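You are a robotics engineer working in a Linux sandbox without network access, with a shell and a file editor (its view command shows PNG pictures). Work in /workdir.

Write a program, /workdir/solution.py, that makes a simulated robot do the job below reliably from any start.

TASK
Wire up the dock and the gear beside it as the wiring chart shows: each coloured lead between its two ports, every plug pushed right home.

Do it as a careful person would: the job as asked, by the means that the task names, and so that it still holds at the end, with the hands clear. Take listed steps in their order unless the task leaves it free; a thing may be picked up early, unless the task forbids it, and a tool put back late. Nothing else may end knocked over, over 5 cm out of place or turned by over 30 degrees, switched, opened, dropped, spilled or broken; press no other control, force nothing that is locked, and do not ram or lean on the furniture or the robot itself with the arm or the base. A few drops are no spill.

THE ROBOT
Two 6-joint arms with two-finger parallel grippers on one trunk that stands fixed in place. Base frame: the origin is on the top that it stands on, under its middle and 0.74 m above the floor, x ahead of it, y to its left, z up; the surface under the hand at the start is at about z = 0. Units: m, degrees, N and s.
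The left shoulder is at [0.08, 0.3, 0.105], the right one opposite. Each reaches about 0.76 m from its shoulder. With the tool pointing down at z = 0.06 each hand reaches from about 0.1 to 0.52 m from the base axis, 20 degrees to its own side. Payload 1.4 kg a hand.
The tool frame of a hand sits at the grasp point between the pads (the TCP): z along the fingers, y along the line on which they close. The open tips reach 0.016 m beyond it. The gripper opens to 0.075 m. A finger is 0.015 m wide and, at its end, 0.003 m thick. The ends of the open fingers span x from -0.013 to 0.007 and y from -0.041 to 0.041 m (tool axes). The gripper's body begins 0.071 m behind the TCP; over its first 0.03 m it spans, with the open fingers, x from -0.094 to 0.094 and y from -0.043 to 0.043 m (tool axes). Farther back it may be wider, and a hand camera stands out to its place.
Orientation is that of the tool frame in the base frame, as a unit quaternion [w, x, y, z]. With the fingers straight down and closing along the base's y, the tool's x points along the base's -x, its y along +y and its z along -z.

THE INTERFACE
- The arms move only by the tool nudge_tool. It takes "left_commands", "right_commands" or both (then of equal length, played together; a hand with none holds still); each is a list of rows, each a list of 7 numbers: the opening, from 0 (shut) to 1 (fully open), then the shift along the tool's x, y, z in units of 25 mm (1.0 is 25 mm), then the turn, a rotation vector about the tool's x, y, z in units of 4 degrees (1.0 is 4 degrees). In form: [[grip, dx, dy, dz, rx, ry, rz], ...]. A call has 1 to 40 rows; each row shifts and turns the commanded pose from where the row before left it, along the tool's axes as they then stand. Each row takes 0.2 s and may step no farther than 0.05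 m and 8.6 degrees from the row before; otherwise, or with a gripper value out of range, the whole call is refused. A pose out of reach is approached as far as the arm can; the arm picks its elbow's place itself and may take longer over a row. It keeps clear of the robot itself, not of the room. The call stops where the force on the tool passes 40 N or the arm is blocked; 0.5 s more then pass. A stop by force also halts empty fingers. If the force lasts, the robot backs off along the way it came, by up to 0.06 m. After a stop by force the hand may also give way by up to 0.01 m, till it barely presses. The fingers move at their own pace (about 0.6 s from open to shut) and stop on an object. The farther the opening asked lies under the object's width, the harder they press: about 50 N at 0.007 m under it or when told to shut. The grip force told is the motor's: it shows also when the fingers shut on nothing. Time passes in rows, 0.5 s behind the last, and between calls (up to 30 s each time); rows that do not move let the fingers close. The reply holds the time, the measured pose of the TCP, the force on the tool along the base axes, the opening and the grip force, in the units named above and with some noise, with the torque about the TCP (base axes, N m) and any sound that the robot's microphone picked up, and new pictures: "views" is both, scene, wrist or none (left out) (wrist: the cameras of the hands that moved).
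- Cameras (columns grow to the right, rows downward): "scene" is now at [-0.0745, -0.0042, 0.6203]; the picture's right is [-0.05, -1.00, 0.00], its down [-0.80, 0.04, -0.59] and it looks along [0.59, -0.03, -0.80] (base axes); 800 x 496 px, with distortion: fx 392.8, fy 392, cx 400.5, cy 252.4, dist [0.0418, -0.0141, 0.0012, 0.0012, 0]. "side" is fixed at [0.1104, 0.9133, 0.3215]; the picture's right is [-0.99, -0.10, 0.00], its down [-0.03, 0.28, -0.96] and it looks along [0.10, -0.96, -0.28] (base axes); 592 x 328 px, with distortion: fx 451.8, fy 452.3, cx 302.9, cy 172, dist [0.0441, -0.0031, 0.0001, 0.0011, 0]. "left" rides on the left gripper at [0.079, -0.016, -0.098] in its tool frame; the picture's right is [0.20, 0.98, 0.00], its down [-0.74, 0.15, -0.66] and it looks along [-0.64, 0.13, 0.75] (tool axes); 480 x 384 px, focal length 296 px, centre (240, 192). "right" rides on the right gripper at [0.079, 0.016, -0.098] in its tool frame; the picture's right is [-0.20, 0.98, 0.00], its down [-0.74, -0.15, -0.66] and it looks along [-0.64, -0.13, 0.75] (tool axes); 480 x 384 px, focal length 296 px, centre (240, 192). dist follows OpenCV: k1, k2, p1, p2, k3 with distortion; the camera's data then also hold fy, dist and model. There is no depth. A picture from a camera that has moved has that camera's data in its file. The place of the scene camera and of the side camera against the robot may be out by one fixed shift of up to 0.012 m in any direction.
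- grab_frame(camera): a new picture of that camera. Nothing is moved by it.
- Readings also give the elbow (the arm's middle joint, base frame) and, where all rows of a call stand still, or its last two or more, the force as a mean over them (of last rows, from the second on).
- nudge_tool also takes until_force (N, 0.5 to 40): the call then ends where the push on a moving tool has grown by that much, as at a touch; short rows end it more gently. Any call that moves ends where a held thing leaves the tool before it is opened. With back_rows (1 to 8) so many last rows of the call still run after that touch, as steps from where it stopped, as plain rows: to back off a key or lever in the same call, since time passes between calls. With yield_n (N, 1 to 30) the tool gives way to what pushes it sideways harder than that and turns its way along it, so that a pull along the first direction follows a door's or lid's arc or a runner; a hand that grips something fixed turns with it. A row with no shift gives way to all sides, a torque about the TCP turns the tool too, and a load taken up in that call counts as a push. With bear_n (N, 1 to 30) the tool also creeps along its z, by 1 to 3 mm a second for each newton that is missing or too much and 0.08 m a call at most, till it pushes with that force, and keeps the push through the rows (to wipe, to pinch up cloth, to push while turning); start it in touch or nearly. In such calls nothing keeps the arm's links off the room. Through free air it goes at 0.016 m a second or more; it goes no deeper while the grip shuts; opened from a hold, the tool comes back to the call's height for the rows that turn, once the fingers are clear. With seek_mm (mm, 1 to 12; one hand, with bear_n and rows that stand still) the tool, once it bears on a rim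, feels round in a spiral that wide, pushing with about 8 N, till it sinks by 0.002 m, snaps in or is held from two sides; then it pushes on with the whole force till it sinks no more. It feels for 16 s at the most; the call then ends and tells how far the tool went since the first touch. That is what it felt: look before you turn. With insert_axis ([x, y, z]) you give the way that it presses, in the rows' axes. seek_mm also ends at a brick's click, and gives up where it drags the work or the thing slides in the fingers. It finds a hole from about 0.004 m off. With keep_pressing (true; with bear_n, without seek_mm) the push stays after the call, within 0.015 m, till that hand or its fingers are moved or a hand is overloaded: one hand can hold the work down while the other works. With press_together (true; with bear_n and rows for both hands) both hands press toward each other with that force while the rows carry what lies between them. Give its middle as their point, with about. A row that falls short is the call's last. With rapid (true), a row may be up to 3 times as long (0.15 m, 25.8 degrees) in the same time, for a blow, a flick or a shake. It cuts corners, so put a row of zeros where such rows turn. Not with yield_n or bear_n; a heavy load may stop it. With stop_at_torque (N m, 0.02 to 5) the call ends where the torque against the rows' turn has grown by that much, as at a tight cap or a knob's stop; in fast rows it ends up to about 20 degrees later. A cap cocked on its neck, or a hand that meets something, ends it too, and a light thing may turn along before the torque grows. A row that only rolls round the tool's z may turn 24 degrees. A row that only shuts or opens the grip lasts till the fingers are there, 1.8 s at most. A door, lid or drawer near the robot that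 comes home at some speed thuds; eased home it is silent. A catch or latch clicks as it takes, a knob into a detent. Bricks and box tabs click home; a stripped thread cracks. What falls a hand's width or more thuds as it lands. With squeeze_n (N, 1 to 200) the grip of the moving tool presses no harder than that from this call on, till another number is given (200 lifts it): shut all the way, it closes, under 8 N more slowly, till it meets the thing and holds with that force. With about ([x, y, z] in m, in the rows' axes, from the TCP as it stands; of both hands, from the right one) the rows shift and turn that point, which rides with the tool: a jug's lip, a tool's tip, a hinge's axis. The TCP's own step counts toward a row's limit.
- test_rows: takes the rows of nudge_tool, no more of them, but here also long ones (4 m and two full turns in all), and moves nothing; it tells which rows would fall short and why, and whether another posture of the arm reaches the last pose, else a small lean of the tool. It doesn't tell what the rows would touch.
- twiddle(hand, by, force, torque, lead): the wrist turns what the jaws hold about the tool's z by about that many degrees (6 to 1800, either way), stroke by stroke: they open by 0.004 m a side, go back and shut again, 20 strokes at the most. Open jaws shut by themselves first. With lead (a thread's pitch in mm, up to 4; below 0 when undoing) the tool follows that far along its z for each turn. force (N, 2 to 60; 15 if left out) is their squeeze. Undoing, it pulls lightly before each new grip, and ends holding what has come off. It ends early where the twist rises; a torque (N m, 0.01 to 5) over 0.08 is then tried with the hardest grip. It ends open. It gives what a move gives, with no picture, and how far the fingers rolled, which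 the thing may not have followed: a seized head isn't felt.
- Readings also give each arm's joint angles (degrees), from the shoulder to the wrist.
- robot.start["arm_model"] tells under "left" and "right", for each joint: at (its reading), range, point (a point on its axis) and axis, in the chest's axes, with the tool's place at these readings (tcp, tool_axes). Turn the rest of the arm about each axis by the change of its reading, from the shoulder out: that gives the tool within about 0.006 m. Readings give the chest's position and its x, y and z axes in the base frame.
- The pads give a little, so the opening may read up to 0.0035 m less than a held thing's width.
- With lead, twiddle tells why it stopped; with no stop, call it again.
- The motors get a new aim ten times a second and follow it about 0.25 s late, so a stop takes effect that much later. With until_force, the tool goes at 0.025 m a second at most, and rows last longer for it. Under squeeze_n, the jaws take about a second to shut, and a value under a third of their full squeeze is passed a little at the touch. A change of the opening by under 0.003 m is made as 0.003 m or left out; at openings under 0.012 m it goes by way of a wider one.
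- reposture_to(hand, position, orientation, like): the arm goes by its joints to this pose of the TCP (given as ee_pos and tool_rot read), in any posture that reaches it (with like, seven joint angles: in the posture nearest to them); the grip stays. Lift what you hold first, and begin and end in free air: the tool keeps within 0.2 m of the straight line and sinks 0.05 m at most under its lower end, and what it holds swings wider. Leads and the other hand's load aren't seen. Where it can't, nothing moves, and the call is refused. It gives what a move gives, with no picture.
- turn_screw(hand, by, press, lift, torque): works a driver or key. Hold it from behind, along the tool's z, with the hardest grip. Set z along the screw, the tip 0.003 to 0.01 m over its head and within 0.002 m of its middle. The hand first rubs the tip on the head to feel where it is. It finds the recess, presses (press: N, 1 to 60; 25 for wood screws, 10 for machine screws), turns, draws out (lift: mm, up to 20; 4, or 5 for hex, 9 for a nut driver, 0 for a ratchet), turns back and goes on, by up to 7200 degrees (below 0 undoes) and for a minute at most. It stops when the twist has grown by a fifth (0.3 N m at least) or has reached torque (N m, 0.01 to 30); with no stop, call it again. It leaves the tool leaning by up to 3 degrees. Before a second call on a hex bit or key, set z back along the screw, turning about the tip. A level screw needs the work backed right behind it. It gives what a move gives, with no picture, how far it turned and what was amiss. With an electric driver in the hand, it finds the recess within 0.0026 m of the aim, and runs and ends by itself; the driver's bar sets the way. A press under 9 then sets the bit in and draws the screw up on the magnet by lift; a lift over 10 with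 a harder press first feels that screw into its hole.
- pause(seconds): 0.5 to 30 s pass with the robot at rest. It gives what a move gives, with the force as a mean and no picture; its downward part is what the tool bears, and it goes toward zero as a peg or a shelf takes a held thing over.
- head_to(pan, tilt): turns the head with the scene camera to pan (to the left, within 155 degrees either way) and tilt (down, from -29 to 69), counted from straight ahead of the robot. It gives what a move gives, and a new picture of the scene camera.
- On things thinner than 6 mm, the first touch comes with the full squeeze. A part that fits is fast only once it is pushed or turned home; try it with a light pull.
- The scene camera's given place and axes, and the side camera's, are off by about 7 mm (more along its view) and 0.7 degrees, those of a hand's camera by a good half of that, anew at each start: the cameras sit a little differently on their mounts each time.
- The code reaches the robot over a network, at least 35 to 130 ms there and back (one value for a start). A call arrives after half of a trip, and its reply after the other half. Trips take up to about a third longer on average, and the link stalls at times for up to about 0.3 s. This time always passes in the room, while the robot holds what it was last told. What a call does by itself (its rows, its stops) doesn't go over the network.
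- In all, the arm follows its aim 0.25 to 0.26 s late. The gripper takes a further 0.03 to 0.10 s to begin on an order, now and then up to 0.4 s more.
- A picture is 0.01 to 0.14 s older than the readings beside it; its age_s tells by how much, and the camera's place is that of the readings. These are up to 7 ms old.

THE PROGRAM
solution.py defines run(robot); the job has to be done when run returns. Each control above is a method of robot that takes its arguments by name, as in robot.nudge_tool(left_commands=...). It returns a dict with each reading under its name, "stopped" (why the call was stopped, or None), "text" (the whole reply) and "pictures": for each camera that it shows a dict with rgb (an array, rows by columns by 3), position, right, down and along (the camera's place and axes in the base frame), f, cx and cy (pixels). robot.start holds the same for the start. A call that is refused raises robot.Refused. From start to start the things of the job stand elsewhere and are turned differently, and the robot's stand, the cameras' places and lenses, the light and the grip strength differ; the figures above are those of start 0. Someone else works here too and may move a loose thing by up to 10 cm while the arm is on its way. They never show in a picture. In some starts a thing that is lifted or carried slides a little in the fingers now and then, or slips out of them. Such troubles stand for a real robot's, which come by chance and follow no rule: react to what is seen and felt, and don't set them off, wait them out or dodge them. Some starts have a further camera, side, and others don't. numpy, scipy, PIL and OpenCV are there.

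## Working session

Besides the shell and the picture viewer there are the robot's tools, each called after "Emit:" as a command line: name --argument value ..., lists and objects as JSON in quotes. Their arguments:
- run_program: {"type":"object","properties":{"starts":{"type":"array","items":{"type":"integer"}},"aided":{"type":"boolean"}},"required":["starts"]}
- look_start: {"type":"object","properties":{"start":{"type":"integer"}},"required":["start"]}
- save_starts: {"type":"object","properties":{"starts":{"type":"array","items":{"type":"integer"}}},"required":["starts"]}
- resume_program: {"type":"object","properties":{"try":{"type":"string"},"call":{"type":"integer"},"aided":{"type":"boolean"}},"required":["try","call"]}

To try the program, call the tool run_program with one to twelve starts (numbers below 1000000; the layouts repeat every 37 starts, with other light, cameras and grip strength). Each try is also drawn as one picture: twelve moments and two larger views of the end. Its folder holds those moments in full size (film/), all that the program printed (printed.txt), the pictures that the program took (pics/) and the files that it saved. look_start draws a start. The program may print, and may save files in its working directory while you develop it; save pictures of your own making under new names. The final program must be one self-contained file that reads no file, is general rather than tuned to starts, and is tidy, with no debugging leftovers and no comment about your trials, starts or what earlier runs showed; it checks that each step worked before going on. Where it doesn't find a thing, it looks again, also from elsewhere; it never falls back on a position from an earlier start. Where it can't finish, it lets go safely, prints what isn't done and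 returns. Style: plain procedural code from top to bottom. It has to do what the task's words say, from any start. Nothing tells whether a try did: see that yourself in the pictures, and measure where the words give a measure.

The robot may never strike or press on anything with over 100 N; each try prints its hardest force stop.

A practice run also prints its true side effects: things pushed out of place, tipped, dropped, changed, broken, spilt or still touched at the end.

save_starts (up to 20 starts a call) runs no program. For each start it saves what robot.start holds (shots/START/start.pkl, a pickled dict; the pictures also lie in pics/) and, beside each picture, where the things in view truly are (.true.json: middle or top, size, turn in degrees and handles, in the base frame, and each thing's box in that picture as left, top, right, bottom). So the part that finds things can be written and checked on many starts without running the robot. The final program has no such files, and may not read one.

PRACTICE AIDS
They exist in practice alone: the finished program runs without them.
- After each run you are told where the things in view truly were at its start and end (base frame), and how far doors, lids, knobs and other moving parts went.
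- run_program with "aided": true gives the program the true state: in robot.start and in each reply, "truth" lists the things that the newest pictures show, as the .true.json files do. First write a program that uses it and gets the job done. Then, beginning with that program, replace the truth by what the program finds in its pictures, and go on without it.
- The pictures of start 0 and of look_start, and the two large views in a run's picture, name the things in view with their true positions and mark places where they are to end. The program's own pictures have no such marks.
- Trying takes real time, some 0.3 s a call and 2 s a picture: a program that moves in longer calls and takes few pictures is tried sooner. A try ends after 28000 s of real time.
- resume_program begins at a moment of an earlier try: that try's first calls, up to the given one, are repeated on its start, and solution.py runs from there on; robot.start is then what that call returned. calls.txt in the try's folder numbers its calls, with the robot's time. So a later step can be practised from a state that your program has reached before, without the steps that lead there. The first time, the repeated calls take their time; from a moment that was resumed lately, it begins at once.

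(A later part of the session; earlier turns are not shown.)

```bash
cd /workdir; cat src/o_run.py src/p_main.py; cat mkfinal
```

```text
# ---------------------------------------------------------------- the job
# S['misses'] lists the tries that failed, each by the lead's colour, the place and the hand.
# S['absent'] lists the colours and places where a close look showed no plug.
# S['laid'] is the plug that had to be laid down last.

def misses(colour):
    return [miss for miss in S['misses'] if miss[0] == colour]


def best_hand(plug):
    """The hand that can plug it in directly, or else after a change of grip, or else one that can at least move it."""
    colour, P = plug['colour'], plug['P']

    def effort(hand):
        steps = (0, .15, .4, .8)[steps_needed(hand, plug, P)]
        reach = np.linalg.norm((P[:3, 3] - S['arm'][hand]['points'][0])[:2])
        across = min(abs(PORTS[port][3] - S['arm'][hand]['points'][0, 1]) for port in plug['ports'])
        failed = sum(miss[2] == hand for miss in misses(colour))
        return steps + .3 * abs(reach - .27) + 3 * max(0, reach - .48) + .4 * across + .1 * failed ** 2
    return min(HANDS, key=effort)


def pick_up(plug, view):
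    """Gets the plug into a hand, ready for its port, after moving it to a handier place if need be; gives that plan, or None."""
    size, drags, fumble = plug_size(plug['colour']), 0, None
    passes = len(misses(plug['colour']))
    for _ in range(7):
        hand = S['last hand'] = best_hand(plug)
        park(HANDS[hand == 'left'])
        plug = look_closely(hand, plug)
        if plug is None:
            return None
        backs, crowd = [back for back in crossings(plug) if back < .07], crowding(plug)
        plug['P'] = rolled_pose(plug, fumble) if fumble else plug['P']
        crossed, crowded, rolled = bool(backs), crowd > 25, abs(roll_of(plug['P'])) > 1
        blocked, fumble = min(backs, default=1) < .04 or crowd > 130 or fumble is not None and not rolled, None
        P = drag_cord(hand, plug, view, max(backs + [0]), blocked) if (crossed or blocked) and drags < 2 else None
        if P is not None:
            plug, drags = dict(plug, P=P), drags + 1
            continue
        P, plan = plug['P'], next(direct_plans(plug, plug['P'], [hand]), None)
        steps = regrip_plan(hand, plug, view, crossed, crowded) if (crossed or crowded or not plan) and not rolled else None
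        if steps:
            held, (P, plan) = take_in_two_grips(hand, plug, *steps), steps[2:]
        elif plan:
            held = take(hand, plan['T'], plan['width'])
        else:
            P, passes = pass_on(hand, plug, view, passes), passes + 1
            P = drag_cord(hand, plug, view) if P is None else P
            if P is None:
                return None
            plug = dict(plug, P=P)
            continue
        if fits(held, size[1]):
            S['load'][hand] = gripped(tool(hand), P)
            slide(hand, over(plan['T'], .04))
            return plan
        let_go(hand, plan['width'])
        plug = dict(plug, P=lying(middle(P if held else plug['P']), heading((P if held else plug['P'])[:, 0]), size))
        fumble = 0 if held is None else held if held > .008 else None
    return None


def wire(plug, view):
    """Gets one plug into a free port of its lead; true if it went in."""
    plan = pick_up(plug, view)
    if plan is None:
        return False
    hand, port = plan['hand'], plan['port']
    if plug_in(hand, plug['colour'], port):
        leave_plug(hand, port)
    else:
        lost = opening(hand) < .008
        put_away(hand, port, view)
        if not lost:
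            return False
    check_port(port, view)
    return port in S['home']


def ports_for(plug, plugs):
    """The ports that this plug may go to: of two plugs side by side the left one takes the left port, or the cord would loop.
    If the lead's other plug doesn't show, it may lie on a side that is hidden."""
    ports, P, view = free_ports(plug['colour']), plug['P'], plug['view']
    mates = [inv(P) @ other['P'] for other in plugs if other['colour'] == plug['colour'] and other is not plug and other['sure'] > .5]
    sides = [M[1, 3] for M in mates if M[0, 0] > .3 and np.linalg.norm(M[:2, 3]) < .16][:1]
    if not mates:
        sides = [y for y in (-.053, .053) if sample(view['hidden'], project(view['pic'], view['C'], apply(P, [-.014, y, 0]))).all()]
    return [ports[int(sides[0] > 0)]] if len(sides) == 1 and len(ports) == 2 else ports


def noted(notes, plug):
    return sum(note[0] == plug['colour'] and np.linalg.norm(note[1] - middle(plug['P'])) < .025 for note in notes)


def choose_plug(view):
    """The plug to do next: of a lead that is begun, or one close to the fronts, or one whose lead will not come to lie on other plugs."""
    plugs = [plug for colour in COLOURS if free_ports(colour) for plug in find_plugs(view, colour)[:len(free_ports(colour)) + 1]]
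    plugs = [plug for plug in plugs if plug['sure'] > .45]
    for plug in plugs:
        plug['ports'] = ports_for(plug, plugs)

    def rank(plug):
        colour, place = plug['colour'], middle(plug['P'])
        left, right = (PORTS[port][3] for port in S['wiring'][colour])
        x, y = np.reshape([middle(other['P'])[:2] for other in plugs if other['colour'] != colour and other['sure'] > .5], (-1, 2)).T
        buried = .1 * (right - .02 < y) * (y < left + .02) * (x > -.25) + .25 * (np.minimum(abs(y - left), abs(y - right)) < .06) * (x > -.11)
        failed = .06 * len(misses(colour)) + .3 * (noted(S['misses'], plug) // 2 + noted(S['absent'], plug))
        urgent = .3 * (len(free_ports(colour)) == 1) + .3 * (place[0] > -.05 and place[1] < .2 and plug['sure'] > .6) + .1 * place[0]
        return failed + buried.sum() - urgent + .25 * (left + right) + .02 * len(plug['ports']) + max(0, .6 - plug['sure']) * 2
    return min([plug for plug in plugs if noted(S['absent'], plug) < (4 if plug['sure'] > .7 else 2)], key=rank, default=None)


def hand_near(place):
    hand = min(HANDS, key=lambda hand: abs(np.linalg.norm(place[:2] - S['arm'][hand]['points'][0, :2]) - .28))
    park(HANDS[hand == 'left'])
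    return hand


def cord_in_view(view, colour, near, ahead, steps):
    """The cord that runs in this direction from near this point on, as far as it can be seen."""
    traces = []
    for x, y in product((.038, .023), np.linspace(-.012, .012, 7)):
        cord, marks = trace_cord(view, colour, frame(np.r_[near, 0], about(2, heading(-ahead))) @ frame([x, y, 0]), steps)
        clear = (marks > .15) & ~sample(view['hidden'], project(view['pic'], view['C'], np.insert(cord, 2, .003, axis=1)))
        seen = np.r_[0, np.flatnonzero(clear[1:] & clear[:-1]) + 1]
        end = seen[np.r_[np.diff(seen) > 7, True].argmax()] + 1
        traces.append((cord[:end], marks[:end]))
    return max(traces, key=lambda trace: trace[1].sum())


def cord_from_afar(view, colour, plug):
    """The lead's cord as the scene camera shows it, running toward this plug or else toward a loose end, and the length that lies before it."""
    if plug:
        cord = cord_in_view(plug['view'], colour, apply(plug['P'], [-.038, 0, 0])[:2], -plug['P'][:2, 0], 30)[0]
        if len(cord) > 13:
            return cord[::-1], CORD_LENGTH - .032 - .008 * len(cord)
    for port in S['home'].intersection(S['wiring'][colour]):
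        eye, rear = view['C'][:3, 3], apply(port_pose(port), [-.038, 0, 0])
        return cord_in_view(view, colour, (eye + (rear - eye) * eye[2] / (eye[2] - rear[2]))[:2], np.array([-1, 0]), 52)[0], 0
    spots = view['low'] + np.argwhere(desk_map(view, colour) * view['seen'] > .6) * view['cell']
    traces = [cord_in_view(view, colour, spot, way, 40) for spot in spots[::len(spots) // 8 + 1] for way in np.r_[np.eye(2), -np.eye(2)]]
    return sorted(traces, key=lambda trace: -trace[1].sum())[len(misses(colour)) % 3][0] if traces else [], 0


def follow_lead(colour, stuck=None):
    """Follows the cord to a loose end. If no plug shows there, or one that is stuck, draws that end out. Gives the plug to go for, or None."""
    view = desk_view(0)
    far, before = cord_from_afar(view, colour, stuck)
    for n in range(len(far) - 8, 5, -6):
        hand = hand_near(far[n])
        close = look_at(hand, np.r_[far[n], 0], heading(far[n] - far[n - 2]), 0, .02)
        if close is None:
            continue
        for plug in find_plugs(close, colour):
            if plug['sure'] > .5 and not noted(S['absent'] + S['misses'], plug):
                return plug
        cord, marks = cord_in_view(close, colour, far[n - 4], far[n - 2] - far[n - 4], 18)
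        if len(cord) > 5:
            end = dict(colour=colour, P=lying(2 * cord[-1] - cord[-4], heading(cord[-1] - cord[-4]), plug_size(colour)), view=close)
            P = drag_cord(hand, dict(end, cord=cord[::-1], marks=marks[::-1], length=before + .008 * (n - 4 + len(cord))), view, .04)
            if P is not None:
                return dict(end, P=P)
    return None


def search_desk(colour, view):
    """Looks over the desk with the hands' cameras for a plug that the scene camera can't make out, the likeliest places first."""
    shown = desk_map(view, colour) * view['seen']
    chance = cv2.GaussianBlur(shown, (0, 0), .006 / view['cell']) + .12 * (1 - view['seen'])
    places = view['low'] + np.moveaxis(np.indices(chance.shape), 0, 2) * view['cell']
    chance[(places[..., 0] > -.04) | (places[..., 0] < -.38) | (abs(places[..., 1]) > .56)] = -1
    while chance.max() >= 0:
        place = places[np.unravel_index(chance.argmax(), chance.shape)]
        chance[np.linalg.norm(places - place, axis=2) < .12] = -1
        hand = hand_near(place)
        close = look_at(hand, np.r_[place, 0], 0, len(S['misses']), .04)
        for plug in find_plugs(close, colour) if close else ():
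            found = plug['sure'] > .45 and noted(S['absent'], plug) < 2 and look_closely(hand, plug)
            if found:
                return found
    return None


def next_plug(view, variant):
    """The plug to go for: one that was just laid down, or the best one in view, or else one that a search turns up."""
    laid, S['laid'] = S['laid'], None
    if laid and variant < 3:
        near = [plug for plug in find_plugs(view, laid['colour']) if plug['sure'] > .5 and np.linalg.norm(middle(plug['P']) - middle(laid['P'])) < .1]
        return dict(min(near, key=lambda plug: np.linalg.norm(middle(plug['P']) - middle(laid['P'])), default=laid), ports=laid['ports'])
    plug = choose_plug(view)
    if plug and noted(S['misses'], plug) > noted(S['absent'], plug) and len(misses(plug['colour'])) % 2:
        found = follow_lead(plug['colour'], plug)
    elif plug is None and variant:
        colours = [colour for colour in COLOURS if free_ports(colour)]
        colour = colours[variant % len(colours)]
        found = variant % 3 and follow_lead(colour) or search_desk(colour, view)
    else:
        return plug
    return dict(found, ports=free_ports(found['colour'])) if found else plug


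def wire_all(rounds=45):
    S['misses'], S['absent'], S['laid'], variant = [], [], None, 0
    for _ in range(rounds):
        view = desk_view(variant)
        if S['popped'] or len(S['home']) == len(PORTS):
            check_ports(sorted(S['home']), view)
            if len(S['home']) == len(PORTS):
                return
            view = desk_view(variant)
        plug = next_plug(view, variant)
        if plug and wire(plug, view):
            S['misses'], variant = [miss for miss in S['misses'] if miss[0] != plug['colour']], 0
            continue
        if plug:
            S['misses'].append((plug['colour'], middle(plug['P']), S['last hand']))
        elif variant:
            check_ports(range(len(PORTS)), view)
        variant += 1


def run(robot):
    begin(robot)
    trouble = get_ready()
    if trouble:
        print('Nothing is wired:', trouble)
    else:
        wire_all()
        for port, (device, label, *_) in enumerate(PORTS):
            if port not in S['home']:
                print(f'Not done: the {colour_of(port)} lead is not in the {label} port of the {device}')
    for hand in HANDS:
        park(hand)
#!/bin/bash
cd /workdir/src; cat [a-w]_*.py > ../solution.py
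```

```bash
cd /workdir; ./mkfinal; cp -r src old/src_066; python3 - <<'E'
import ast,re,collections
s=open('solution.py').read()
t=ast.parse(s)
names=collections.Counter(n.id for n in ast.walk(t) if isinstance(n,ast.Name) and isinstance(n.ctx,ast.Load))
for n in t.body:
    if isinstance(n,ast.FunctionDef) and names[n.name]==0: print('unused fn',n.name)
    if isinstance(n,ast.Assign):
        for x in ast.walk(n.targets[0]):
            if isinstance(x,ast.Name) and names[x.id]==0: print('unused const',x.id)
    if isinstance(n,(ast.Import,ast.ImportFrom)):
        for a in n.names:
            if names[a.asname or a.name]==0: print('unused import',a.name)
for f in ast.walk(t):
    if isinstance(f,ast.FunctionDef):
        loads={n.id for n in ast.walk(f) if isinstance(n,ast.Name) and isinstance(n.ctx,ast.Load)}
        stores={n.id for n in ast.walk(f) if isinstance(n,ast.Name) and isinstance(n.ctx,ast.Store)}|{a.arg for a in f.args.args}
        u=[x for x in stores-loads if x!='_']
        if u: print(f.name,u)
keys=collections.Counter(re.findall(r"S\['([^']+)'\]",s)); print(keys)
print(len(s.splitlines()), max(len(l) for l in s.splitlines()))
print([l for l in s.splitlines() if re.search(r'open\(|print\(|truth|import ',l)])
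E
cat src/f_room.py src/i_move.py
```

```text
unused fn run
Counter({'load': 25, 'home': 19, 'arm': 18, 'q': 18, 'aim': 16, 'base': 10, 'pic': 10, 'misses': 10, 'mount': 9, 'wiring': 9, 'absent': 8, 'skew': 8, 'told': 7, 'robot': 6, 'refused': 6, 'laid': 6, 'fixes': 5, 'reply': 5, 'snaps': 5, 'seat': 5, 'cal': 4, 'popped': 4, 'told mount': 3, 'touches': 3, 'tips': 3, 'stops': 3, 'snapped': 3, 'tip sightings': 2, 'grip': 2, 'redone': 2, 'last hand': 2, 'speaker': 1, 'power unit': 1})
1987 166
['from itertools import islice, product', 'import numpy as np', 'import cv2', 'from scipy.optimize import least_squares, linear_sum_assignment', 'from scipy.spatial.distance import cdist', "        print('Nothing is wired:', trouble)", "                print(f'Not done: the {colour_of(port)} lead is not in the {label} port of the {device}')"]


# ---------------------------------------------------------------- keeping clear of things

WALL_Y = -.635
BOXES = np.array([[0, right, -1, depth, left, height] for left, right, height, depth, _ in DEVICES.values()] + [
    [.05, -.36, -1, .09, -.23, .17],  # the router's aerials
    [.09, -.29, -1, 1, .19, .25], [.15, -.29, -1, 1, .19, .6],  # the chart on its stand
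    [.24, -2, -1, 1, 2, 2], [-2, -2, -1, 2, WALL_Y, 2]])
FINGER = np.array([  # three cross-sections of a finger from its tip up, in tool axes, y from its pad outward
    [[6.7, 0, 16], [6.7, 2.9, 16], [-5.5, 0, 16], [-5.5, 2.5, 16]],
    [[6.7, .9, -11], [6.7, 7.8, -11], [-28.6, .9, -10], [-28.6, 4, -10]],
    [[6.7, 3.3, -51], [6.7, 24.3, -51], [-82, 3.3, -41.5], [-82, 15, -41.5]]]) / 1000
FINGER_POINTS = np.r_[np.linspace(FINGER[0], FINGER[1], 5).reshape(-1, 3), np.linspace(FINGER[1], FINGER[2], 8)[1:].reshape(-1, 3),
                      [[-.094, 0, -.043], [-.094, .02, -.043], [-.094, .02, -.06], [-.045, .033, -.052], [.007, .033, -.052]]]
PALM = np.array([[x, y, -.073, .012] for x in (-.082, -.043, -.004) for y in (-.036, 0, .036)] + [[-.043, 0, z, .038] for z in (-.105, -.14, -.175)])


def arm_balls(hand, q, width, loaded=True):
    """Points on the fingers, then balls that cover a held plug, the rest of the hand and the arm down to its shoulder."""
    T, axes, points = forward(S['arm'][hand], q)
    lens, fingers = S['mount'][hand], FINGER_POINTS + [0, width / 2, 0]
    cube = lens[:3, 3] - .012 * lens[:3, 2]
    rise = np.cross(points[3] - points[2], axes[2]) * .23
    load = apply(S['load'][hand], [[.008, 0, 0], [-.006, 0, 0]]) if loaded and hand in S['load'] else np.zeros((0, 3))
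    centres = np.r_[apply(T, np.r_[fingers, fingers * [1, -1, 1], load, [cube, cube * [.5, .5, 1] - [0, 0, .008]], PALM[:, :3]]),
                    [points[4] + .028 * axes[4], points[3]], np.linspace(points[3], points[2] + rise, 5)[1:], np.linspace(points[2], points[1], 4)]
    return centres, np.r_[np.zeros(2 * len(fingers)), [.007] * len(load), .014, .008, PALM[:, 3], [.055] * 2, [.06] * 8]


def fixed_balls():
    """Balls that cover the head's pole and both arms' feet."""
    left, right = (moved(S['base'], S['cal'][hand][:6]) for hand in HANDS)
    pole = apply((left + right) / 2, np.linspace([0, 0, .03], [-.11, 0, .58], 9))
    feet = [apply(base, [.06, y, z]) for base, y in ((left, .3), (right, -.3)) for z in (.03, .1)]
    return np.r_[pole, feet], np.r_[[.065] * 2, [.04] * 7, [.055] * 4]


def robot_balls(hand):
    """Balls that cover the other arm and the robot's fixed parts."""
    other = HANDS[hand == 'left']
    (centres, radii), (fixed, sizes) = arm_balls(other, S['q'][other], .075), fixed_balls()
    keep = (radii > 0) | (np.arange(len(radii)) % 5 == 0)
    return np.r_[centres[keep], fixed], np.r_[radii[keep] + .02, sizes + np.r_[np.zeros(9), 0, .025, 0, .025]]


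def clearance(hand, q, width, floor=0., others=None, loaded=True):
    """How far the arm is from the devices, the room, the plugs that are in, the rest of the robot, and the given floor."""
    centres, radii = arm_balls(hand, q, width, loaded)
    plugged = [[-.055, PORTS[n][3] - .009, -1, 0, PORTS[n][3] + .009, .038] for n in S['home']]
    boxes = np.r_[BOXES, np.reshape(plugged, (-1, 6))]
    out = np.maximum(boxes[:, :3] - centres[:, None], centres[:, None] - boxes[:, 3:])
    room = (np.linalg.norm(np.maximum(out, 0), axis=2) + np.minimum(out.max(2), 0)).min(1)
    room = np.minimum(room, np.minimum(centres[:, 2] - floor, centres[:, 0] - S['base'][0, 3] + .21))
    balls, sizes = robot_balls(hand) if others is None else others
    body = (cdist(centres[:-4], np.r_[balls, centres[-3:]]) - np.r_[sizes, radii[-3:] - .025]).min(1)
    return min((room - radii).min(), (body - radii[:-4])[:-2].min())


def way_clearance(hand, a, b, width, floor, least):
    """True if the arm keeps the least clearance on its way from the joints a to b."""
    others, count = robot_balls(hand), int(np.abs(b - a) @ [.5, .5, .4, .2, .2, .1] / .015) + 2
    shares = sorted(np.linspace(0, 1, count)[1:], key=lambda s: s * 4.7 % 1)
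    return all(clearance(hand, a + (b - a) * s, width, floor, others) > least for s in shares)


def find_way(hand, a, b, width):
    """Joint readings that lead from a to b with the fingers above the leads, or None."""
    floor = .012
    least = min(.012, clearance(hand, a, width, floor) - .002, clearance(hand, b, width, floor) - .002)

    def raised(q, back, up):
        return joints_for(hand, shifted(tool_at(hand, q), -back, 0, up), q, 0)

    def ways():
        yield [b]
        lifts = ((0, .03), (.04, .02), (.04, .06), (0, .1), (.08, .12))
        for lift in lifts:
            yield [raised((a + b) / 2, *lift), b]
            yield [raised(a, *lift), raised(b, *lift), b]
            yield [raised(a, *lift), raised((a + b) / 2, lift[0] * 2, lift[1] * 1.5), raised(b, *lift), b]
        for share in () if hand in S['load'] else (.5, .2, .8, 0, 1):
            for lean in (0, -20, 15):
                middle = np.r_[a[0] + (b[0] - a[0]) * share, np.radians([lean, 95 - .75 * lean, 80, 90, 0])]
                yield [middle, b]
                for lift in lifts[1:4]:
                    yield [raised(a, *lift), middle, raised(b, *lift), b]
    for way in ways():
        if all(q is not None for q in way) and all(way_clearance(hand, p, q, width, floor, least) for p, q in zip([a] + way, way)):
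            return way
    return None


# ---------------------------------------------------------------- moving
# S['q'] holds the joints as they read, S['aim'] the joints as they were last commanded.

STIFFNESS = np.array([250., 400., 300., 13., 9., 9.])  # N m per radian
GIVE = .0001  # how far the arm bends, unseen by its motors, in m per N
OPEN = .075


def note(reply):
    S['reply'] = reply
    S['pic'].update(reply['pictures'])
    heard = ' '.join(line for line in reply['text'].split('\n') if line.startswith('heard'))
    S['snaps'] += heard.count('snap') + heard.count('click')
    S['stops'] += bool(reply['stopped'])
    if 'pop' in heard:
        S['popped'], S['snapped'] = True, set()
    for hand in HANDS:
        S['q'][hand] = joints_read(reply, hand)
    return reply


def tool(hand):
    return tool_at(hand, S['q'][hand])


def opening(hand):
    return S['reply'][hand + '_width']


def force(hand):
    return S['base'][:3, :3] @ S['reply'][hand + '_contact_force']


def row_between(A, B, grip):
    d = inv(A) @ B
    return [float(v) for v in (grip, *d[:3, 3] / .025, *np.degrees(turn_of(d[:3, :3])) / 4)]


def follow(hand, joints, width=None, step=.04, hold=0, look=False, **options):
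    """Moves through these joint readings, evenly in the joints from one to the next; true if nothing stopped it."""
    grip = S['grip'][hand] = S['grip'][hand] if width is None else min(1., width / OPEN)
    q, rows = S['aim'][hand], []
    for goal in joints:
        count, excess = 0, 2
        while excess > 1:
            count = int(count * excess) + 1
            poses = [forward(S['told'][hand], q + (goal - q) * s)[0] for s in np.linspace(0, 1, count + 1)]
            part = [row_between(A, B, grip) for A, B in zip(poses, poses[1:])]
            excess = max(max(np.linalg.norm(r[1:4]) * .025 / step, np.linalg.norm(r[4:]) * 4 / 8) for r in part)
        rows, q = rows + part, goal
    rows += [[float(grip), 0, 0, 0, 0, 0, 0]] * max(hold, 2 * look)
    S['aim'][hand] = q
    while rows:
        part, rows = rows[:40], rows[40:]
        reply = note(S['robot'].nudge_tool(**{hand + '_commands': part}, views='wrist' if look and not rows else 'none', **options))
        if 'out of reach' in reply['text']:
            S['refused'][hand].append(q)
        if reply['stopped'] or 'out of reach' in reply['text']:
            S['aim'][hand] = S['q'][hand]
            if not reply['stopped']:
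                anchor(hand)
            return False
    return True


def high_above(q):
    """Joint readings with the hand high over its place at q, and turned the same way."""
    return np.r_[q[0], np.radians([10, 90, 80]), q[4:]]


def robot_allows(hand, q):
    """False if the robot has refused to go to these joints, or says that it would: it keeps its hands well off its feet."""
    if any(np.abs(q - other).max() < .06 for other in S['refused'][hand]):
        return False
    if np.linalg.norm(arm_balls(hand, q, OPEN, False)[0][:-10, :2] - S['arm'][hand]['points'][0, :2], axis=1).min() > .135:
        return True
    way = np.r_[np.linspace(S['aim'][hand], high_above(q), 5), np.linspace(high_above(q), q, 4)[1:]]
    poses = [forward(S['told'][hand], joints)[0] for joints in way]
    rows = [row_between(A, B, .5) for A, B in zip(poses, poses[1:])]
    try:
        return f'{len(rows)} (row' not in S['robot'].test_rows(**{hand + '_commands': rows})['text']
    except S['robot'].Refused:
        return True


def line_joints(hand, A, B, q):
    """Joint readings along the straight way from A to B, or None if a part of it is out of reach."""
    d, joints = gap(A, B), []
    count = int(max(np.linalg.norm(d[:3]) / .035, np.linalg.norm(d[3:]) / .13)) + 1
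    for s in np.linspace(0, 1, count + 1)[1:]:
        q = joints_for(hand, moved(A, d * s), q, 0)
        if q is None:
            return None
        joints.append(q)
    return joints


def slide(hand, T, **options):
    """Moves the tool straight to T."""
    joints = line_joints(hand, tool_at(hand, S['aim'][hand]), T, S['aim'][hand])
    return joints is not None and follow(hand, joints, **options)


def creep(hand, T, **options):
    """A short step to T that carries on the last move, and allows for the lag of the joints after that."""
    q = joints_for(hand, T, S['q'][hand], 0)
    return q is not None and np.linalg.norm(force(hand)) < 14 and follow(hand, [q + np.clip(S['aim'][hand] - S['q'][hand], -.02, .02)], **options)


def go(hand, q, width, **options):
    """Goes to the joints q on a way that is clear; the fingers open only at its end if they have no room for that at its start."""
    if (width or 0) > opening(hand) + .01 and clearance(hand, S['aim'][hand], width) < .012:
        return go(hand, q, None) and follow(hand, [], width, **dict(options, hold=3))
    way = None if q is None else find_way(hand, S['aim'][hand], q, max(opening(hand), width or 0))
    return way is not None and follow(hand, way, width, **options)


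def travel(hand, q, width=None, **options):
    """Goes to the joints q; if the robot refuses the way there, an empty hand tries again from high above."""
    refusals = len(S['refused'][hand])
    arrived = go(hand, q, width, **options)
    if len(S['refused'][hand]) == refusals or hand in S['load']:
        return arrived
    return go(hand, high_above(q), width) and go(hand, S['refused'][hand].pop(), width, **options)


def anchor(hand):
    """Repeats the commanded pose as an absolute order, so that it is known exactly."""
    T = forward(S['told'][hand], S['aim'][hand])[0]
    v = turn_of(T[:3, :3])
    angle = np.linalg.norm(v)
    try:
        note(S['robot'].reposture_to(hand=hand, position=T[:3, 3].tolist(), like=np.degrees(np.insert(S['aim'][hand], 2, 0)).tolist(),
                                     orientation=np.r_[np.cos(angle / 2), v / angle * np.sin(angle / 2)].tolist()))
    except S['robot'].Refused:
        pass


def begin(robot):
    start = robot.start
    S.update(robot=robot, base=np.eye(4), arm={}, cal={}, mount={}, tips={}, pic={}, q={}, load={}, grip=dict.fromkeys(HANDS, 1.))
    S.update(home=set(), snapped=set(), redone=set(), seat={}, snaps=0, stops=0, popped=False)
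    S['told'] = {hand: load_arm(start, hand) for hand in HANDS}
    S['told mount'] = {hand: inv(pose_read(start, hand)) @ camera_read(start['pictures'][hand]) for hand in HANDS}
    S['fixes'], S['touches'], S['refused'] = ({hand: [] for hand in HANDS} for _ in range(3))
    S['tip sightings'] = {hand: ([], []) for hand in HANDS}
    note(start)
    S['aim'] = dict(S['q'])


def place_row(row):
    S['base'] = inv(frame([row[0], row[1], 0], rot([0, 0, row[2]])))
    for hand in HANDS:
        use_calibration(hand, np.zeros(len(CAL_SPREAD)))
```

Emit:
run_program --starts '[222,223,224,225,226,227,228,229,230,231,232,233]'

```text
start 222: the program ran to its end; ended at 828 s after 584 calls; force stops 0; side effects: none; picture: runs/067_start222/film.png
truly, at the start (base frame, m): green lead middle [0.418, 0.267, 0.003]; green plug middle [0.342, 0.387, 0.006], turned 33.0 degrees; green plug middle [0.39, 0.409, 0.006], turned 33.0 degrees; blue lead middle [0.259, 0.239, 0.003]; blue plug middle [0.212, 0.378, 0.006], turned 9.0 degrees; blue plug middle [0.265, 0.378, 0.006], turned 9.0 degrees; red lead middle [0.388, -0.039, 0.003]; red plug middle [0.404, 0.066, 0.006], turned 24.0 degrees; red plug middle [0.455, 0.08, 0.006], turned 24.0 degrees; yellow lead middle [0.232, -0.033, 0.003]; yellow plug middle [0.203, 0.113, 0.007], turned 1.0 degrees; yellow plug middle [0.255, 0.106, 0.007], turned 1.0 degrees; black lead middle [0.309, -0.342, 0.004]; black plug middle [0.233, -0.213, 0.007], turned 18.0 degrees; black plug middle [0.288, -0.207, 0.007], turned 24.0 degrees; purple lead middle [0.337, -0.264, 0.003]
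truly, at the end (base frame, m): green lead middle [0.346, 0.307, 0.013]; green plug middle [0.458, 0.445, 0.03], turned -90.0 degrees; green plug middle [0.458, 0.215, 0.03], turned -90.0 degrees; blue lead middle [0.332, 0.216, 0.013]; blue plug middle [0.455, 0.325, 0.03], turned -90.0 degrees; blue plug middle [0.455, 0.165, 0.03], turned -90.0 degrees; red lead middle [0.33, 0.051, 0.012]; red plug middle [0.455, 0.115, 0.03], turned -90.0 degrees; red plug middle [0.455, -0.067, 0.03], turned -90.0 degrees; yellow lead middle [0.373, -0.089, 0.025]; yellow plug middle [0.457, 0.065, 0.03], turned -90.0 degrees; yellow plug middle [0.458, -0.152, 0.03], turned -90.0 degrees; black lead middle [0.339, -0.141, 0.014]; black plug middle [0.456, 0.015, 0.03], turned -90.0 degrees; black plug middle [0.456, -0.296, 0.03], turned -90.0 degrees; purple lead middle [0.319, -0.289, 0.011]

start 223: the program ran to its end; ended at 833 s after 651 calls; force stops 1, the hardest at 40 N; side effects: none; picture: runs/067_start223/film.png
truly, at the start (base frame, m): green lead middle [0.266, 0.15, 0.003]; green plug middle [0.212, 0.289, 0.006], turned 11.0 degrees; green plug middle [0.265, 0.292, 0.006], turned 11.0 degrees; blue lead middle [0.369, 0.146, 0.003]; blue plug middle [0.312, 0.28, 0.006], turned 14.0 degrees; blue plug middle [0.364, 0.285, 0.006], turned 14.0 degrees; red lead middle [0.363, -0.157, 0.003]; red plug middle [0.286, -0.041, 0.006], turned 34.0 degrees; red plug middle [0.334, -0.019, 0.006], turned 34.0 degrees; yellow lead middle [0.261, -0.132, 0.003]; yellow plug middle [0.168, -0.015, 0.007], turned 29.0 degrees; yellow plug middle [0.217, 0.003, 0.007], turned 29.0 degrees; black lead middle [0.287, -0.477, 0.003]; black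 plug middle [0.26, -0.333, 0.007], turned 0.0 degrees; black plug middle [0.312, -0.34, 0.007], turned 1.0 degrees; purple lead middle [0.215, -0.387, 0.003]
truly, at the end (base frame, m): green lead middle [0.276, 0.224, 0.013]; green plug middle [0.408, 0.345, 0.03], turned -89.0 degrees; green plug middle [0.408, 0.115, 0.03], turned -90.0 degrees; blue lead middle [0.272, 0.131, 0.012]; blue plug middle [0.405, 0.225, 0.03], turned -90.0 degrees; blue plug middle [0.405, 0.065, 0.03], turned -90.0 degrees; red lead middle [0.315, -0.137, 0.016]; red plug middle [0.405, 0.015, 0.03], turned -90.0 degrees; red plug middle [0.405, -0.167, 0.03], turned -90.0 degrees; yellow lead middle [0.312, -0.152, 0.019]; yellow plug middle [0.407, -0.035, 0.03], turned -90.0 degrees; yellow plug middle [0.408, -0.252, 0.03], turned -90.0 degrees; black lead middle [0.301, -0.263, 0.014]; black plug middle [0.406, -0.085, 0.03], turned -90.0 degrees; black plug middle [0.406, -0.396, 0.03], turned -90.0 degrees; purple lead middle [0.279, -0.341, 0.012]

start 224: the program ran to its end; ended at 1267 s after 1069 calls; force stops 0; side effects: none; picture: runs/067_start224/film.png
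truly, at the start (base frame, m): green lead middle [0.409, 0.386, 0.003]; green plug middle [0.335, 0.515, 0.006], turned 20.0 degrees; green plug middle [0.386, 0.525, 0.006], turned 20.0 degrees; blue lead middle [0.201, 0.297, 0.003]; blue plug middle [0.183, 0.443, 0.006], turned -3.0 degrees; blue plug middle [0.234, 0.432, 0.006], turned -3.0 degrees; red lead middle [0.411, 0.022, 0.003]; red plug middle [0.346, 0.149, 0.006], turned 25.0 degrees; red plug middle [0.397, 0.164, 0.006], turned 25.0 degrees; yellow lead middle [0.195, -0.085, 0.003]; yellow plug middle [0.211, 0.063, 0.007], turned -16.0 degrees; yellow plug middle [0.258, 0.041, 0.007], turned -16.0 degrees; black lead middle [0.192, -0.262, 0.003]; black plug middle [0.229, -0.12, 0.007], turned -25.0 degrees; black plug middle [0.273, -0.148, 0.007], turned -25.0 degrees; purple lead middle [0.325, -0.311, 0.003]
truly, at the end (base frame, m): green lead middle [0.327, 0.326, 0.012]; green plug middle [0.458, 0.445, 0.03], turned -90.0 degrees; green plug middle [0.458, 0.215, 0.03], turned -90.0 degrees; blue lead middle [0.323, 0.226, 0.011]; blue plug middle [0.455, 0.325, 0.029], turned -90.0 degrees; blue plug middle [0.455, 0.165, 0.03], turned -90.0 degrees; red lead middle [0.321, 0.025, 0.013]; red plug middle [0.455, 0.115, 0.03], turned -90.0 degrees; red plug middle [0.455, -0.067, 0.03], turned -90.0 degrees; yellow lead middle [0.331, -0.066, 0.012]; yellow plug middle [0.457, 0.065, 0.03], turned -90.0 degrees; yellow plug middle [0.457, -0.152, 0.03], turned -90.0 degrees; black lead middle [0.348, -0.125, 0.015]; black plug middle [0.456, 0.015, 0.03], turned -90.0 degrees; black plug middle [0.455, -0.295, 0.03], turned -93.0 degrees; purple lead middle [0.319, -0.285, 0.012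]

start 225: the program ran to its end; ended at 1224 s after 1232 calls; force stops 3, the hardest at 40 N; side effects: none; picture: runs/067_start225/film.png
truly, at the start (base frame, m): green lead middle [0.385, 0.005, 0.003]; green plug middle [0.369, 0.124, 0.006], turned 30.0 degrees; green plug middle [0.418, 0.144, 0.006], turned 30.0 degrees; blue lead middle [0.289, 0.261, 0.003]; blue plug middle [0.353, 0.394, 0.006], turned -35.0 degrees; blue plug middle [0.39, 0.357, 0.006], turned -35.0 degrees; red lead middle [0.391, -0.224, 0.003]; red plug middle [0.393, -0.098, 0.006], turned 15.0 degrees; red plug middle [0.445, -0.092, 0.006], turned 15.0 degrees; yellow lead middle [0.176, -0.288, 0.003]; yellow plug middle [0.196, -0.141, 0.007], turned -18.0 degrees; yellow plug middle [0.243, -0.164, 0.007], turned -18.0 degrees; black lead middle [0.185, -0.455, 0.003]; black plug middle [0.221, -0.312, 0.007], turned -24.0 degrees; black plug middle [0.266, -0.341, 0.007], turned -24.0 degrees; purple lead middle [0.389, -0.458, 0.003]
truly, at the end (base frame, m): green lead middle [0.327, 0.125, 0.011]; green plug middle [0.458, 0.245, 0.03], turned -90.0 degrees; green plug middle [0.458, 0.015, 0.03], turned -90.0 degrees; blue lead middle [0.32, 0.04, 0.014]; blue plug middle [0.455, 0.125, 0.03], turned -90.0 degrees; blue plug middle [0.456, -0.035, 0.03], turned -90.0 degrees; red lead middle [0.323, -0.164, 0.011]; red plug middle [0.455, -0.085, 0.03], turned -90.0 degrees; red plug middle [0.455, -0.267, 0.03], turned -90.0 degrees; yellow lead middle [0.324, -0.248, 0.013]; yellow plug middle [0.457, -0.135, 0.03], turned -90.0 degrees; yellow plug middle [0.457, -0.352, 0.03], turned -90.0 degrees; black lead middle [0.339, -0.343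, 0.014]; black plug middle [0.456, -0.185, 0.03], turned -89.0 degrees; black plug middle [0.456, -0.496, 0.03], turned -90.0 degrees; purple lead middle [0.334, -0.518, 0.011]

start 226: the program ran to its end; ended at 1017 s after 754 calls; force stops 0; side effects: none; picture: runs/067_start226/film.png
truly, at the start (base frame, m): green lead middle [0.405, 0.282, 0.003]; green plug middle [0.333, 0.413, 0.006], turned 19.0 degrees; green plug middle [0.385, 0.422, 0.006], turned 19.0 degrees; blue lead middle [0.243, 0.172, 0.003]; blue plug middle [0.236, 0.318, 0.006], turned -7.0 degrees; blue plug middle [0.286, 0.304, 0.006], turned -7.0 degrees; red lead middle [0.4, -0.177, 0.003]; red plug middle [0.326, -0.055, 0.006], turned 24.0 degrees; red plug middle [0.377, -0.041, 0.006], turned 24.0 degrees; yellow lead middle [0.387, -0.051, 0.003]; yellow plug middle [0.305, 0.073, 0.007], turned 23.0 degrees; yellow plug middle [0.356, 0.086, 0.007], turned 23.0 degrees; black lead middle [0.28, -0.288, 0.003]; black plug middle [0.255, -0.143, 0.007], turned 0.0 degrees; black plug middle [0.307, -0.151, 0.007], turned 0.0 degrees; purple lead middle [0.423, -0.363, 0.003]
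truly, at the end (base frame, m): green lead middle [0.329, 0.225, 0.012]; green plug middle [0.458, 0.345, 0.03], turned -90.0 degrees; green plug middle [0.458, 0.115, 0.03], turned -90.0 degrees; blue lead middle [0.322, 0.13, 0.011]; blue plug middle [0.455, 0.225, 0.03], turned -90.0 degrees; blue plug middle [0.456, 0.065, 0.03], turned -90.0 degrees; red lead middle [0.353, -0.123, 0.019]; red plug middle [0.455, 0.015, 0.03], turned -90.0 degrees; red plug middle [0.455, -0.167, 0.03], turned -91.0 degrees; yellow lead middle [0.379, -0.13, 0.018]; yellow plug middle [0.458, -0.035, 0.03], turned -90.0 degrees; yellow plug middle [0.458, -0.252, 0.03], turned -90.0 degrees; black lead middle [0.343, -0.244, 0.013]; black plug middle [0.456, -0.085, 0.029], turned -90.0 degrees; black plug middle [0.456, -0.396, 0.03], turned -91.0 degrees; purple lead middle [0.321, -0.359, 0.012]

start 227: the program ran to its end; ended at 714 s after 563 calls; force stops 0; side effects: none; picture: runs/067_start227/film.png
truly, at the start (base frame, m): green lead middle [0.415, 0.372, 0.003]; green plug middle [0.444, 0.504, 0.006], turned -3.0 degrees; green plug middle [0.495, 0.493, 0.006], turned -3.0 degrees; blue lead middle [0.22, 0.174, 0.003]; blue plug middle [0.206, 0.32, 0.006], turned -4.0 degrees; blue plug middle [0.257, 0.308, 0.006], turned -4.0 degrees; red lead middle [0.32, -0.06, 0.004]; red plug middle [0.379, 0.07, 0.006], turned -28.0 degrees; red plug middle [0.415, 0.043, 0.006], turned -35.0 degrees; yellow lead middle [0.288, -0.014, 0.004]; yellow plug middle [0.27, 0.134, 0.007], turned -2.0 degrees; yellow plug middle [0.321, 0.123, 0.007], turned -6.0 degrees; black lead middle [0.241, -0.333, 0.003]; black plug middle [0.244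, -0.186, 0.007], turned -11.0 degrees; black plug middle [0.294, -0.204, 0.007], turned -11.0 degrees; purple lead middle [0.355, -0.329, 0.003]
truly, at the end (base frame, m): green lead middle [0.342, 0.276, 0.021]; green plug middle [0.458, 0.165, 0.03], turned -90.0 degrees; green plug middle [0.458, 0.395, 0.03], turned -90.0 degrees; blue lead middle [0.32, 0.201, 0.012]; blue plug middle [0.455, 0.275, 0.03], turned -90.0 degrees; blue plug middle [0.455, 0.115, 0.03], turned -90.0 degrees; red lead middle [0.329, -0.059, 0.012]; red plug middle [0.455, 0.065, 0.03], turned -90.0 degrees; red plug middle [0.455, -0.117, 0.03], turned -90.0 degrees; yellow lead middle [0.326, -0.09, 0.014]; yellow plug middle [0.458, 0.015, 0.03], turned -90.0 degrees; yellow plug middle [0.457, -0.202, 0.03], turned -90.0 degrees; black lead middle [0.339, -0.193, 0.013]; black plug middle [0.456, -0.035, 0.03], turned -89.0 degrees; black plug middle [0.456, -0.346, 0.03], turned -90.0 degrees; purple lead middle [0.319, -0.327, 0.012]

start 228: the program ran to its end; ended at 730 s after 514 calls; force stops 0; side effects: none; picture: runs/067_start228/film.png
truly, at the start (base frame, m): green lead middle [0.424, 0.275, 0.003]; green plug middle [0.361, 0.404, 0.006], turned 26.0 degrees; green plug middle [0.412, 0.419, 0.006], turned 26.0 degrees; blue lead middle [0.31, 0.387, 0.003]; blue plug middle [0.35, 0.52, 0.006], turned -5.0 degrees; red lead middle [0.294, -0.002, 0.004]; red plug middle [0.361, 0.131, 0.006], turned -33.0 degrees; red plug middle [0.393, 0.089, 0.006], turned -35.0 degrees; yellow lead middle [0.231, 0.015, 0.004]; yellow plug middle [0.184, 0.156, 0.007], turned 9.0 degrees; yellow plug middle [0.237, 0.155, 0.007], turned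 8.0 degrees; black lead middle [0.286, -0.266, 0.004]; black plug middle [0.209, -0.139, 0.007], turned 18.0 degrees; black plug middle [0.262, -0.13, 0.007], turned 20.0 degrees; purple lead middle [0.249, -0.238, 0.004]; purple plug middle [0.313, -0.108, 0.007], turned -29.0 degrees
truly, at the end (base frame, m): green lead middle [0.359, 0.298, 0.012]; green plug middle [0.458, 0.445, 0.03], turned -89.0 degrees; green plug middle [0.458, 0.215, 0.03], turned -91.0 degrees; blue lead middle [0.332, 0.222, 0.012]; blue plug middle [0.455, 0.325, 0.03], turned -90.0 degrees; blue plug middle [0.455, 0.165, 0.03], turned -90.0 degrees; red lead middle [0.386, -0.042, 0.023]; red plug middle [0.455, 0.115, 0.03], turned -89.0 degrees; red plug middle [0.455, -0.067, 0.03], turned -90.0 degrees; yellow lead middle [0.325, -0.048, 0.012]; yellow plug middle [0.457, 0.065, 0.03], turned -90.0 degrees; yellow plug middle [0.458, -0.152, 0.03], turned -90.0 degrees; black lead middle [0.344, -0.159, 0.012]; black plug middle [0.456, 0.015, 0.029], turned -90.0 degrees; black plug middle [0.456, -0.296, 0.03], turned -90.0 degrees; purple lead middle [0.329, -0.24, 0.013]

start 229: the program ran to its end; ended at 1065 s after 869 calls; force stops 0; side effects: none; picture: runs/067_start229/film.png
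truly, at the start (base frame, m): green lead middle [0.418, 0.015, 0.003]; green plug middle [0.381, 0.16, 0.006], turned 4.0 degrees; green plug middle [0.434, 0.156, 0.006], turned 4.0 degrees; blue lead middle [0.137, 0.02, 0.003]; blue plug middle [0.102, 0.163, 0.006], turned 4.0 degrees; blue plug middle [0.154, 0.158, 0.006], turned 4.0 degrees; red lead middle [0.279, -0.169, 0.003]; red plug middle [0.329, -0.031, 0.006], turned -30.0 degrees; red plug middle [0.37, -0.064, 0.006], turned -30.0 degrees; yellow lead middle [0.277, -0.283, 0.005]; yellow plug middle [0.237, -0.141, 0.007], turned 5.0 degrees; yellow plug middle [0.29, -0.142, 0.007], turned 6.0 degrees; black lead middle [0.234, -0.369, 0.003]; black plug middle [0.136, -0.258, 0.007], turned 33.0 degrees; black plug middle [0.185, -0.241, 0.007], turned 29.0 degrees; purple lead middle [0.425, -0.46, 0.003]
truly, at the end (base frame, m): green lead middle [0.327, 0.126, 0.012]; green plug middle [0.458, 0.245, 0.03], turned -90.0 degrees; green plug middle [0.458, 0.015, 0.03], turned -90.0 degrees; blue lead middle [0.32, 0.038, 0.013]; blue plug middle [0.456, 0.125, 0.03], turned -90.0 degrees; blue plug middle [0.455, -0.035, 0.03], turned -90.0 degrees; red lead middle [0.322, -0.182, 0.013]; red plug middle [0.456, -0.085, 0.03], turned -90.0 degrees; red plug middle [0.455, -0.267, 0.03], turned -90.0 degrees; yellow lead middle [0.359, -0.277, 0.015]; yellow plug middle [0.457, -0.135, 0.03], turned -90.0 degrees; yellow plug middle [0.458, -0.352, 0.03], turned -90.0 degrees; black lead middle [0.372, -0.334, 0.016]; black plug middle [0.456, -0.185, 0.03], turned -89.0 degrees; black plug middle [0.456, -0.496, 0.03], turned -91.0 degrees; purple lead middle [0.319, -0.472, 0.011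]

start 230: the program ran to its end; ended at 1152 s after 858 calls; force stops 1, the hardest at 43 N; side effects: none; picture: runs/067_start230/film.png
truly, at the start (base frame, m): green lead middle [0.354, -0.075, 0.003]; green plug middle [0.343, 0.068, 0.006], turned -6.0 degrees; green plug middle [0.394, 0.055, 0.006], turned -6.0 degrees; blue lead middle [0.134, 0.004, 0.003]; blue plug middle [0.139, 0.15, 0.006], turned -12.0 degrees; blue plug middle [0.189, 0.131, 0.006], turned -12.0 degrees; red lead middle [0.36, -0.324, 0.003]; red plug middle [0.329, -0.184, 0.006], turned 9.0 degrees; red plug middle [0.382, -0.184, 0.006], turned 9.0 degrees; yellow lead middle [0.222, -0.371, 0.003]; yellow plug middle [0.212, -0.219, 0.007], turned -27.0 degrees; yellow plug middle [0.255, -0.249, 0.007], turned -27.0 degrees; black lead middle [0.184, -0.497, 0.003]; black plug middle [0.174, -0.358, 0.007], turned 15.0 degrees; purple lead middle [0.428, -0.533, 0.003]; purple plug middle [0.412, -0.386, 0.007], turned -4.0 degrees
truly, at the end (base frame, m): green lead middle [0.327, 0.024, 0.012]; green plug middle [0.458, 0.145, 0.03], turned -90.0 degrees; green plug middle [0.458, -0.085, 0.03], turned -90.0 degrees; blue lead middle [0.32, -0.062, 0.014]; blue plug middle [0.455, 0.025, 0.03], turned -90.0 degrees; blue plug middle [0.455, -0.135, 0.03], turned -90.0 degrees; red lead middle [0.326, -0.284, 0.023]; red plug middle [0.455, -0.185, 0.03], turned 90.0 degrees; red plug middle [0.455, -0.367, 0.03], turned -90.0 degrees; yellow lead middle [0.331, -0.369, 0.017]; yellow plug middle [0.458, -0.235, 0.03], turned -90.0 degrees; yellow plug middle [0.457, -0.452, 0.03], turned -90.0 degrees; black lead middle [0.34, -0.444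, 0.014]; black plug middle [0.455, -0.285, 0.029], turned -90.0 degrees; black plug middle [0.456, -0.596, 0.03], turned -90.0 degrees; purple lead middle [0.414, -0.612, 0.012]

start 231: the program ran to its end; ended at 735 s after 551 calls; force stops 0; side effects: none; picture: runs/067_start231/film.png
truly, at the start (base frame, m): green lead middle [0.357, 0.145, 0.003]; green plug middle [0.358, 0.264, 0.006], turned 15.0 degrees; green plug middle [0.41, 0.27, 0.006], turned 15.0 degrees; blue lead middle [0.231, 0.329, 0.003]; blue plug middle [0.287, 0.464, 0.006], turned -33.0 degrees; blue plug middle [0.327, 0.43, 0.006], turned -33.0 degrees; red lead middle [0.421, -0.085, 0.003]; red plug middle [0.352, 0.036, 0.006], turned 31.0 degrees; red plug middle [0.4, 0.056, 0.006], turned 31.0 degrees; yellow lead middle [0.258, -0.167, 0.003]; yellow plug middle [0.21, -0.026, 0.007], turned 9.0 degrees; yellow plug middle [0.263, -0.026, 0.007], turned 9.0 degrees; black lead middle [0.239, -0.349, 0.003]; black plug middle [0.155, -0.229, 0.007], turned 25.0 degrees; black plug middle [0.205, -0.214, 0.007], turned 25.0 degrees; purple lead middle [0.426, -0.408, 0.003]
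truly, at the end (base frame, m): green lead middle [0.343, 0.252, 0.011]; green plug middle [0.458, 0.345, 0.03], turned -90.0 degrees; green plug middle [0.458, 0.115, 0.03], turned -90.0 degrees; blue lead middle [0.32, 0.138, 0.013]; blue plug middle [0.455, 0.225, 0.03], turned -90.0 degrees; blue plug middle [0.456, 0.065, 0.03], turned -90.0 degrees; red lead middle [0.396, -0.107, 0.013]; red plug middle [0.455, 0.015, 0.03], turned -90.0 degrees; red plug middle [0.455, -0.167, 0.03], turned -90.0 degrees; yellow lead middle [0.334, -0.163, 0.014]; yellow plug middle [0.457, -0.035, 0.03], turned -90.0 degrees; yellow plug middle [0.457, -0.252, 0.03], turned -90.0 degrees; black lead middle [0.34, -0.243, 0.013]; black plug middle [0.456, -0.085, 0.03], turned -90.0 degrees; black plug middle [0.456, -0.396, 0.03], turned -90.0 degrees; purple lead middle [0.319, -0.378, 0.011]

start 232: the program ran to its end; ended at 843 s after 666 calls; force stops 0; side effects: none; picture: runs/067_start232/film.png
truly, at the start (base frame, m): green lead middle [0.297, 0.313, 0.003]; green plug middle [0.323, 0.46, 0.006], turned -20.0 degrees; green plug middle [0.369, 0.435, 0.006], turned -20.0 degrees; blue lead middle [0.176, 0.289, 0.003]; blue plug middle [0.142, 0.431, 0.006], turned 4.0 degrees; blue plug middle [0.194, 0.427, 0.006], turned 4.0 degrees; red lead middle [0.37, -0.081, 0.003]; red plug middle [0.364, 0.035, 0.006], turned 22.0 degrees; red plug middle [0.415, 0.047, 0.006], turned 22.0 degrees; yellow lead middle [0.161, -0.052, 0.003]; yellow plug middle [0.199, 0.092, 0.007], turned -25.0 degrees; yellow plug middle [0.243, 0.063, 0.007], turned -25.0 degrees; black lead middle [0.198, -0.286, 0.003]; black plug middle [0.18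, -0.141, 0.007], turned -3.0 degrees; black plug middle [0.231, -0.151, 0.007], turned -3.0 degrees; purple lead middle [0.357, -0.323, 0.003]
truly, at the end (base frame, m): green lead middle [0.327, 0.327, 0.012]; green plug middle [0.458, 0.445, 0.03], turned -90.0 degrees; green plug middle [0.458, 0.215, 0.03], turned -90.0 degrees; blue lead middle [0.32, 0.238, 0.014]; blue plug middle [0.455, 0.325, 0.03], turned -90.0 degrees; blue plug middle [0.455, 0.165, 0.03], turned -90.0 degrees; red lead middle [0.331, 0.043, 0.012]; red plug middle [0.455, 0.115, 0.03], turned -90.0 degrees; red plug middle [0.455, -0.067, 0.031], turned -90.0 degrees; yellow lead middle [0.325, -0.051, 0.013]; yellow plug middle [0.458, 0.065, 0.03], turned -90.0 degrees; yellow plug middle [0.458, -0.152, 0.03], turned -90.0 degrees; black lead middle [0.339, -0.143, 0.014]; black plug middle [0.456, 0.015, 0.03], turned -90.0 degrees; black plug middle [0.456, -0.296, 0.03], turned -90.0 degrees; purple lead middle [0.32, -0.284, 0.014]

start 233: the program ran to its end; ended at 792 s after 624 calls; force stops 0; side effects: none; picture: runs/067_start233/film.png
truly, at the start (base frame, m): green lead middle [0.247, 0.149, 0.003]; green plug middle [0.147, 0.252, 0.006], turned -4.0 degrees; green plug middle [0.199, 0.241, 0.006], turned -4.0 degrees; blue lead middle [0.265, 0.283, 0.003]; blue plug middle [0.289, 0.428, 0.006], turned -23.0 degrees; blue plug middle [0.333, 0.4, 0.006], turned -23.0 degrees; red lead middle [0.294, -0.071, 0.003]; red plug middle [0.285, 0.075, 0.006], turned -6.0 degrees; red plug middle [0.335, 0.061, 0.006], turned -6.0 degrees; yellow lead middle [0.15, -0.156, 0.003]; yellow plug middle [0.145, -0.007, 0.007], turned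 -8.0 degrees; yellow plug middle [0.195, -0.022, 0.007], turned -8.0 degrees; black lead middle [0.267, -0.362, 0.004]; black plug middle [0.185, -0.237, 0.007], turned 23.0 degrees; black plug middle [0.237, -0.228, 0.007], turned 22.0 degrees; purple lead middle [0.352, -0.448, 0.004]
truly, at the end (base frame, m): green lead middle [0.283, 0.207, 0.013]; green plug middle [0.408, 0.345, 0.03], turned -90.0 degrees; green plug middle [0.408, 0.115, 0.03], turned -90.0 degrees; blue lead middle [0.274, 0.119, 0.012]; blue plug middle [0.405, 0.225, 0.03], turned -90.0 degrees; blue plug middle [0.405, 0.065, 0.03], turned -90.0 degrees; red lead middle [0.288, -0.09, 0.013]; red plug middle [0.406, 0.015, 0.03], turned -90.0 degrees; red plug middle [0.406, -0.167, 0.03], turned -90.0 degrees; yellow lead middle [0.281, -0.159, 0.014]; yellow plug middle [0.408, -0.035, 0.03], turned -90.0 degrees; yellow plug middle [0.408, -0.252, 0.03], turned -90.0 degrees; black lead middle [0.294, -0.255, 0.013]; black plug middle [0.406, -0.085, 0.03], turned -90.0 degrees; black plug middle [0.406, -0.396, 0.03], turned -90.0 degrees; purple lead middle [0.283, -0.368, 0.012]
```

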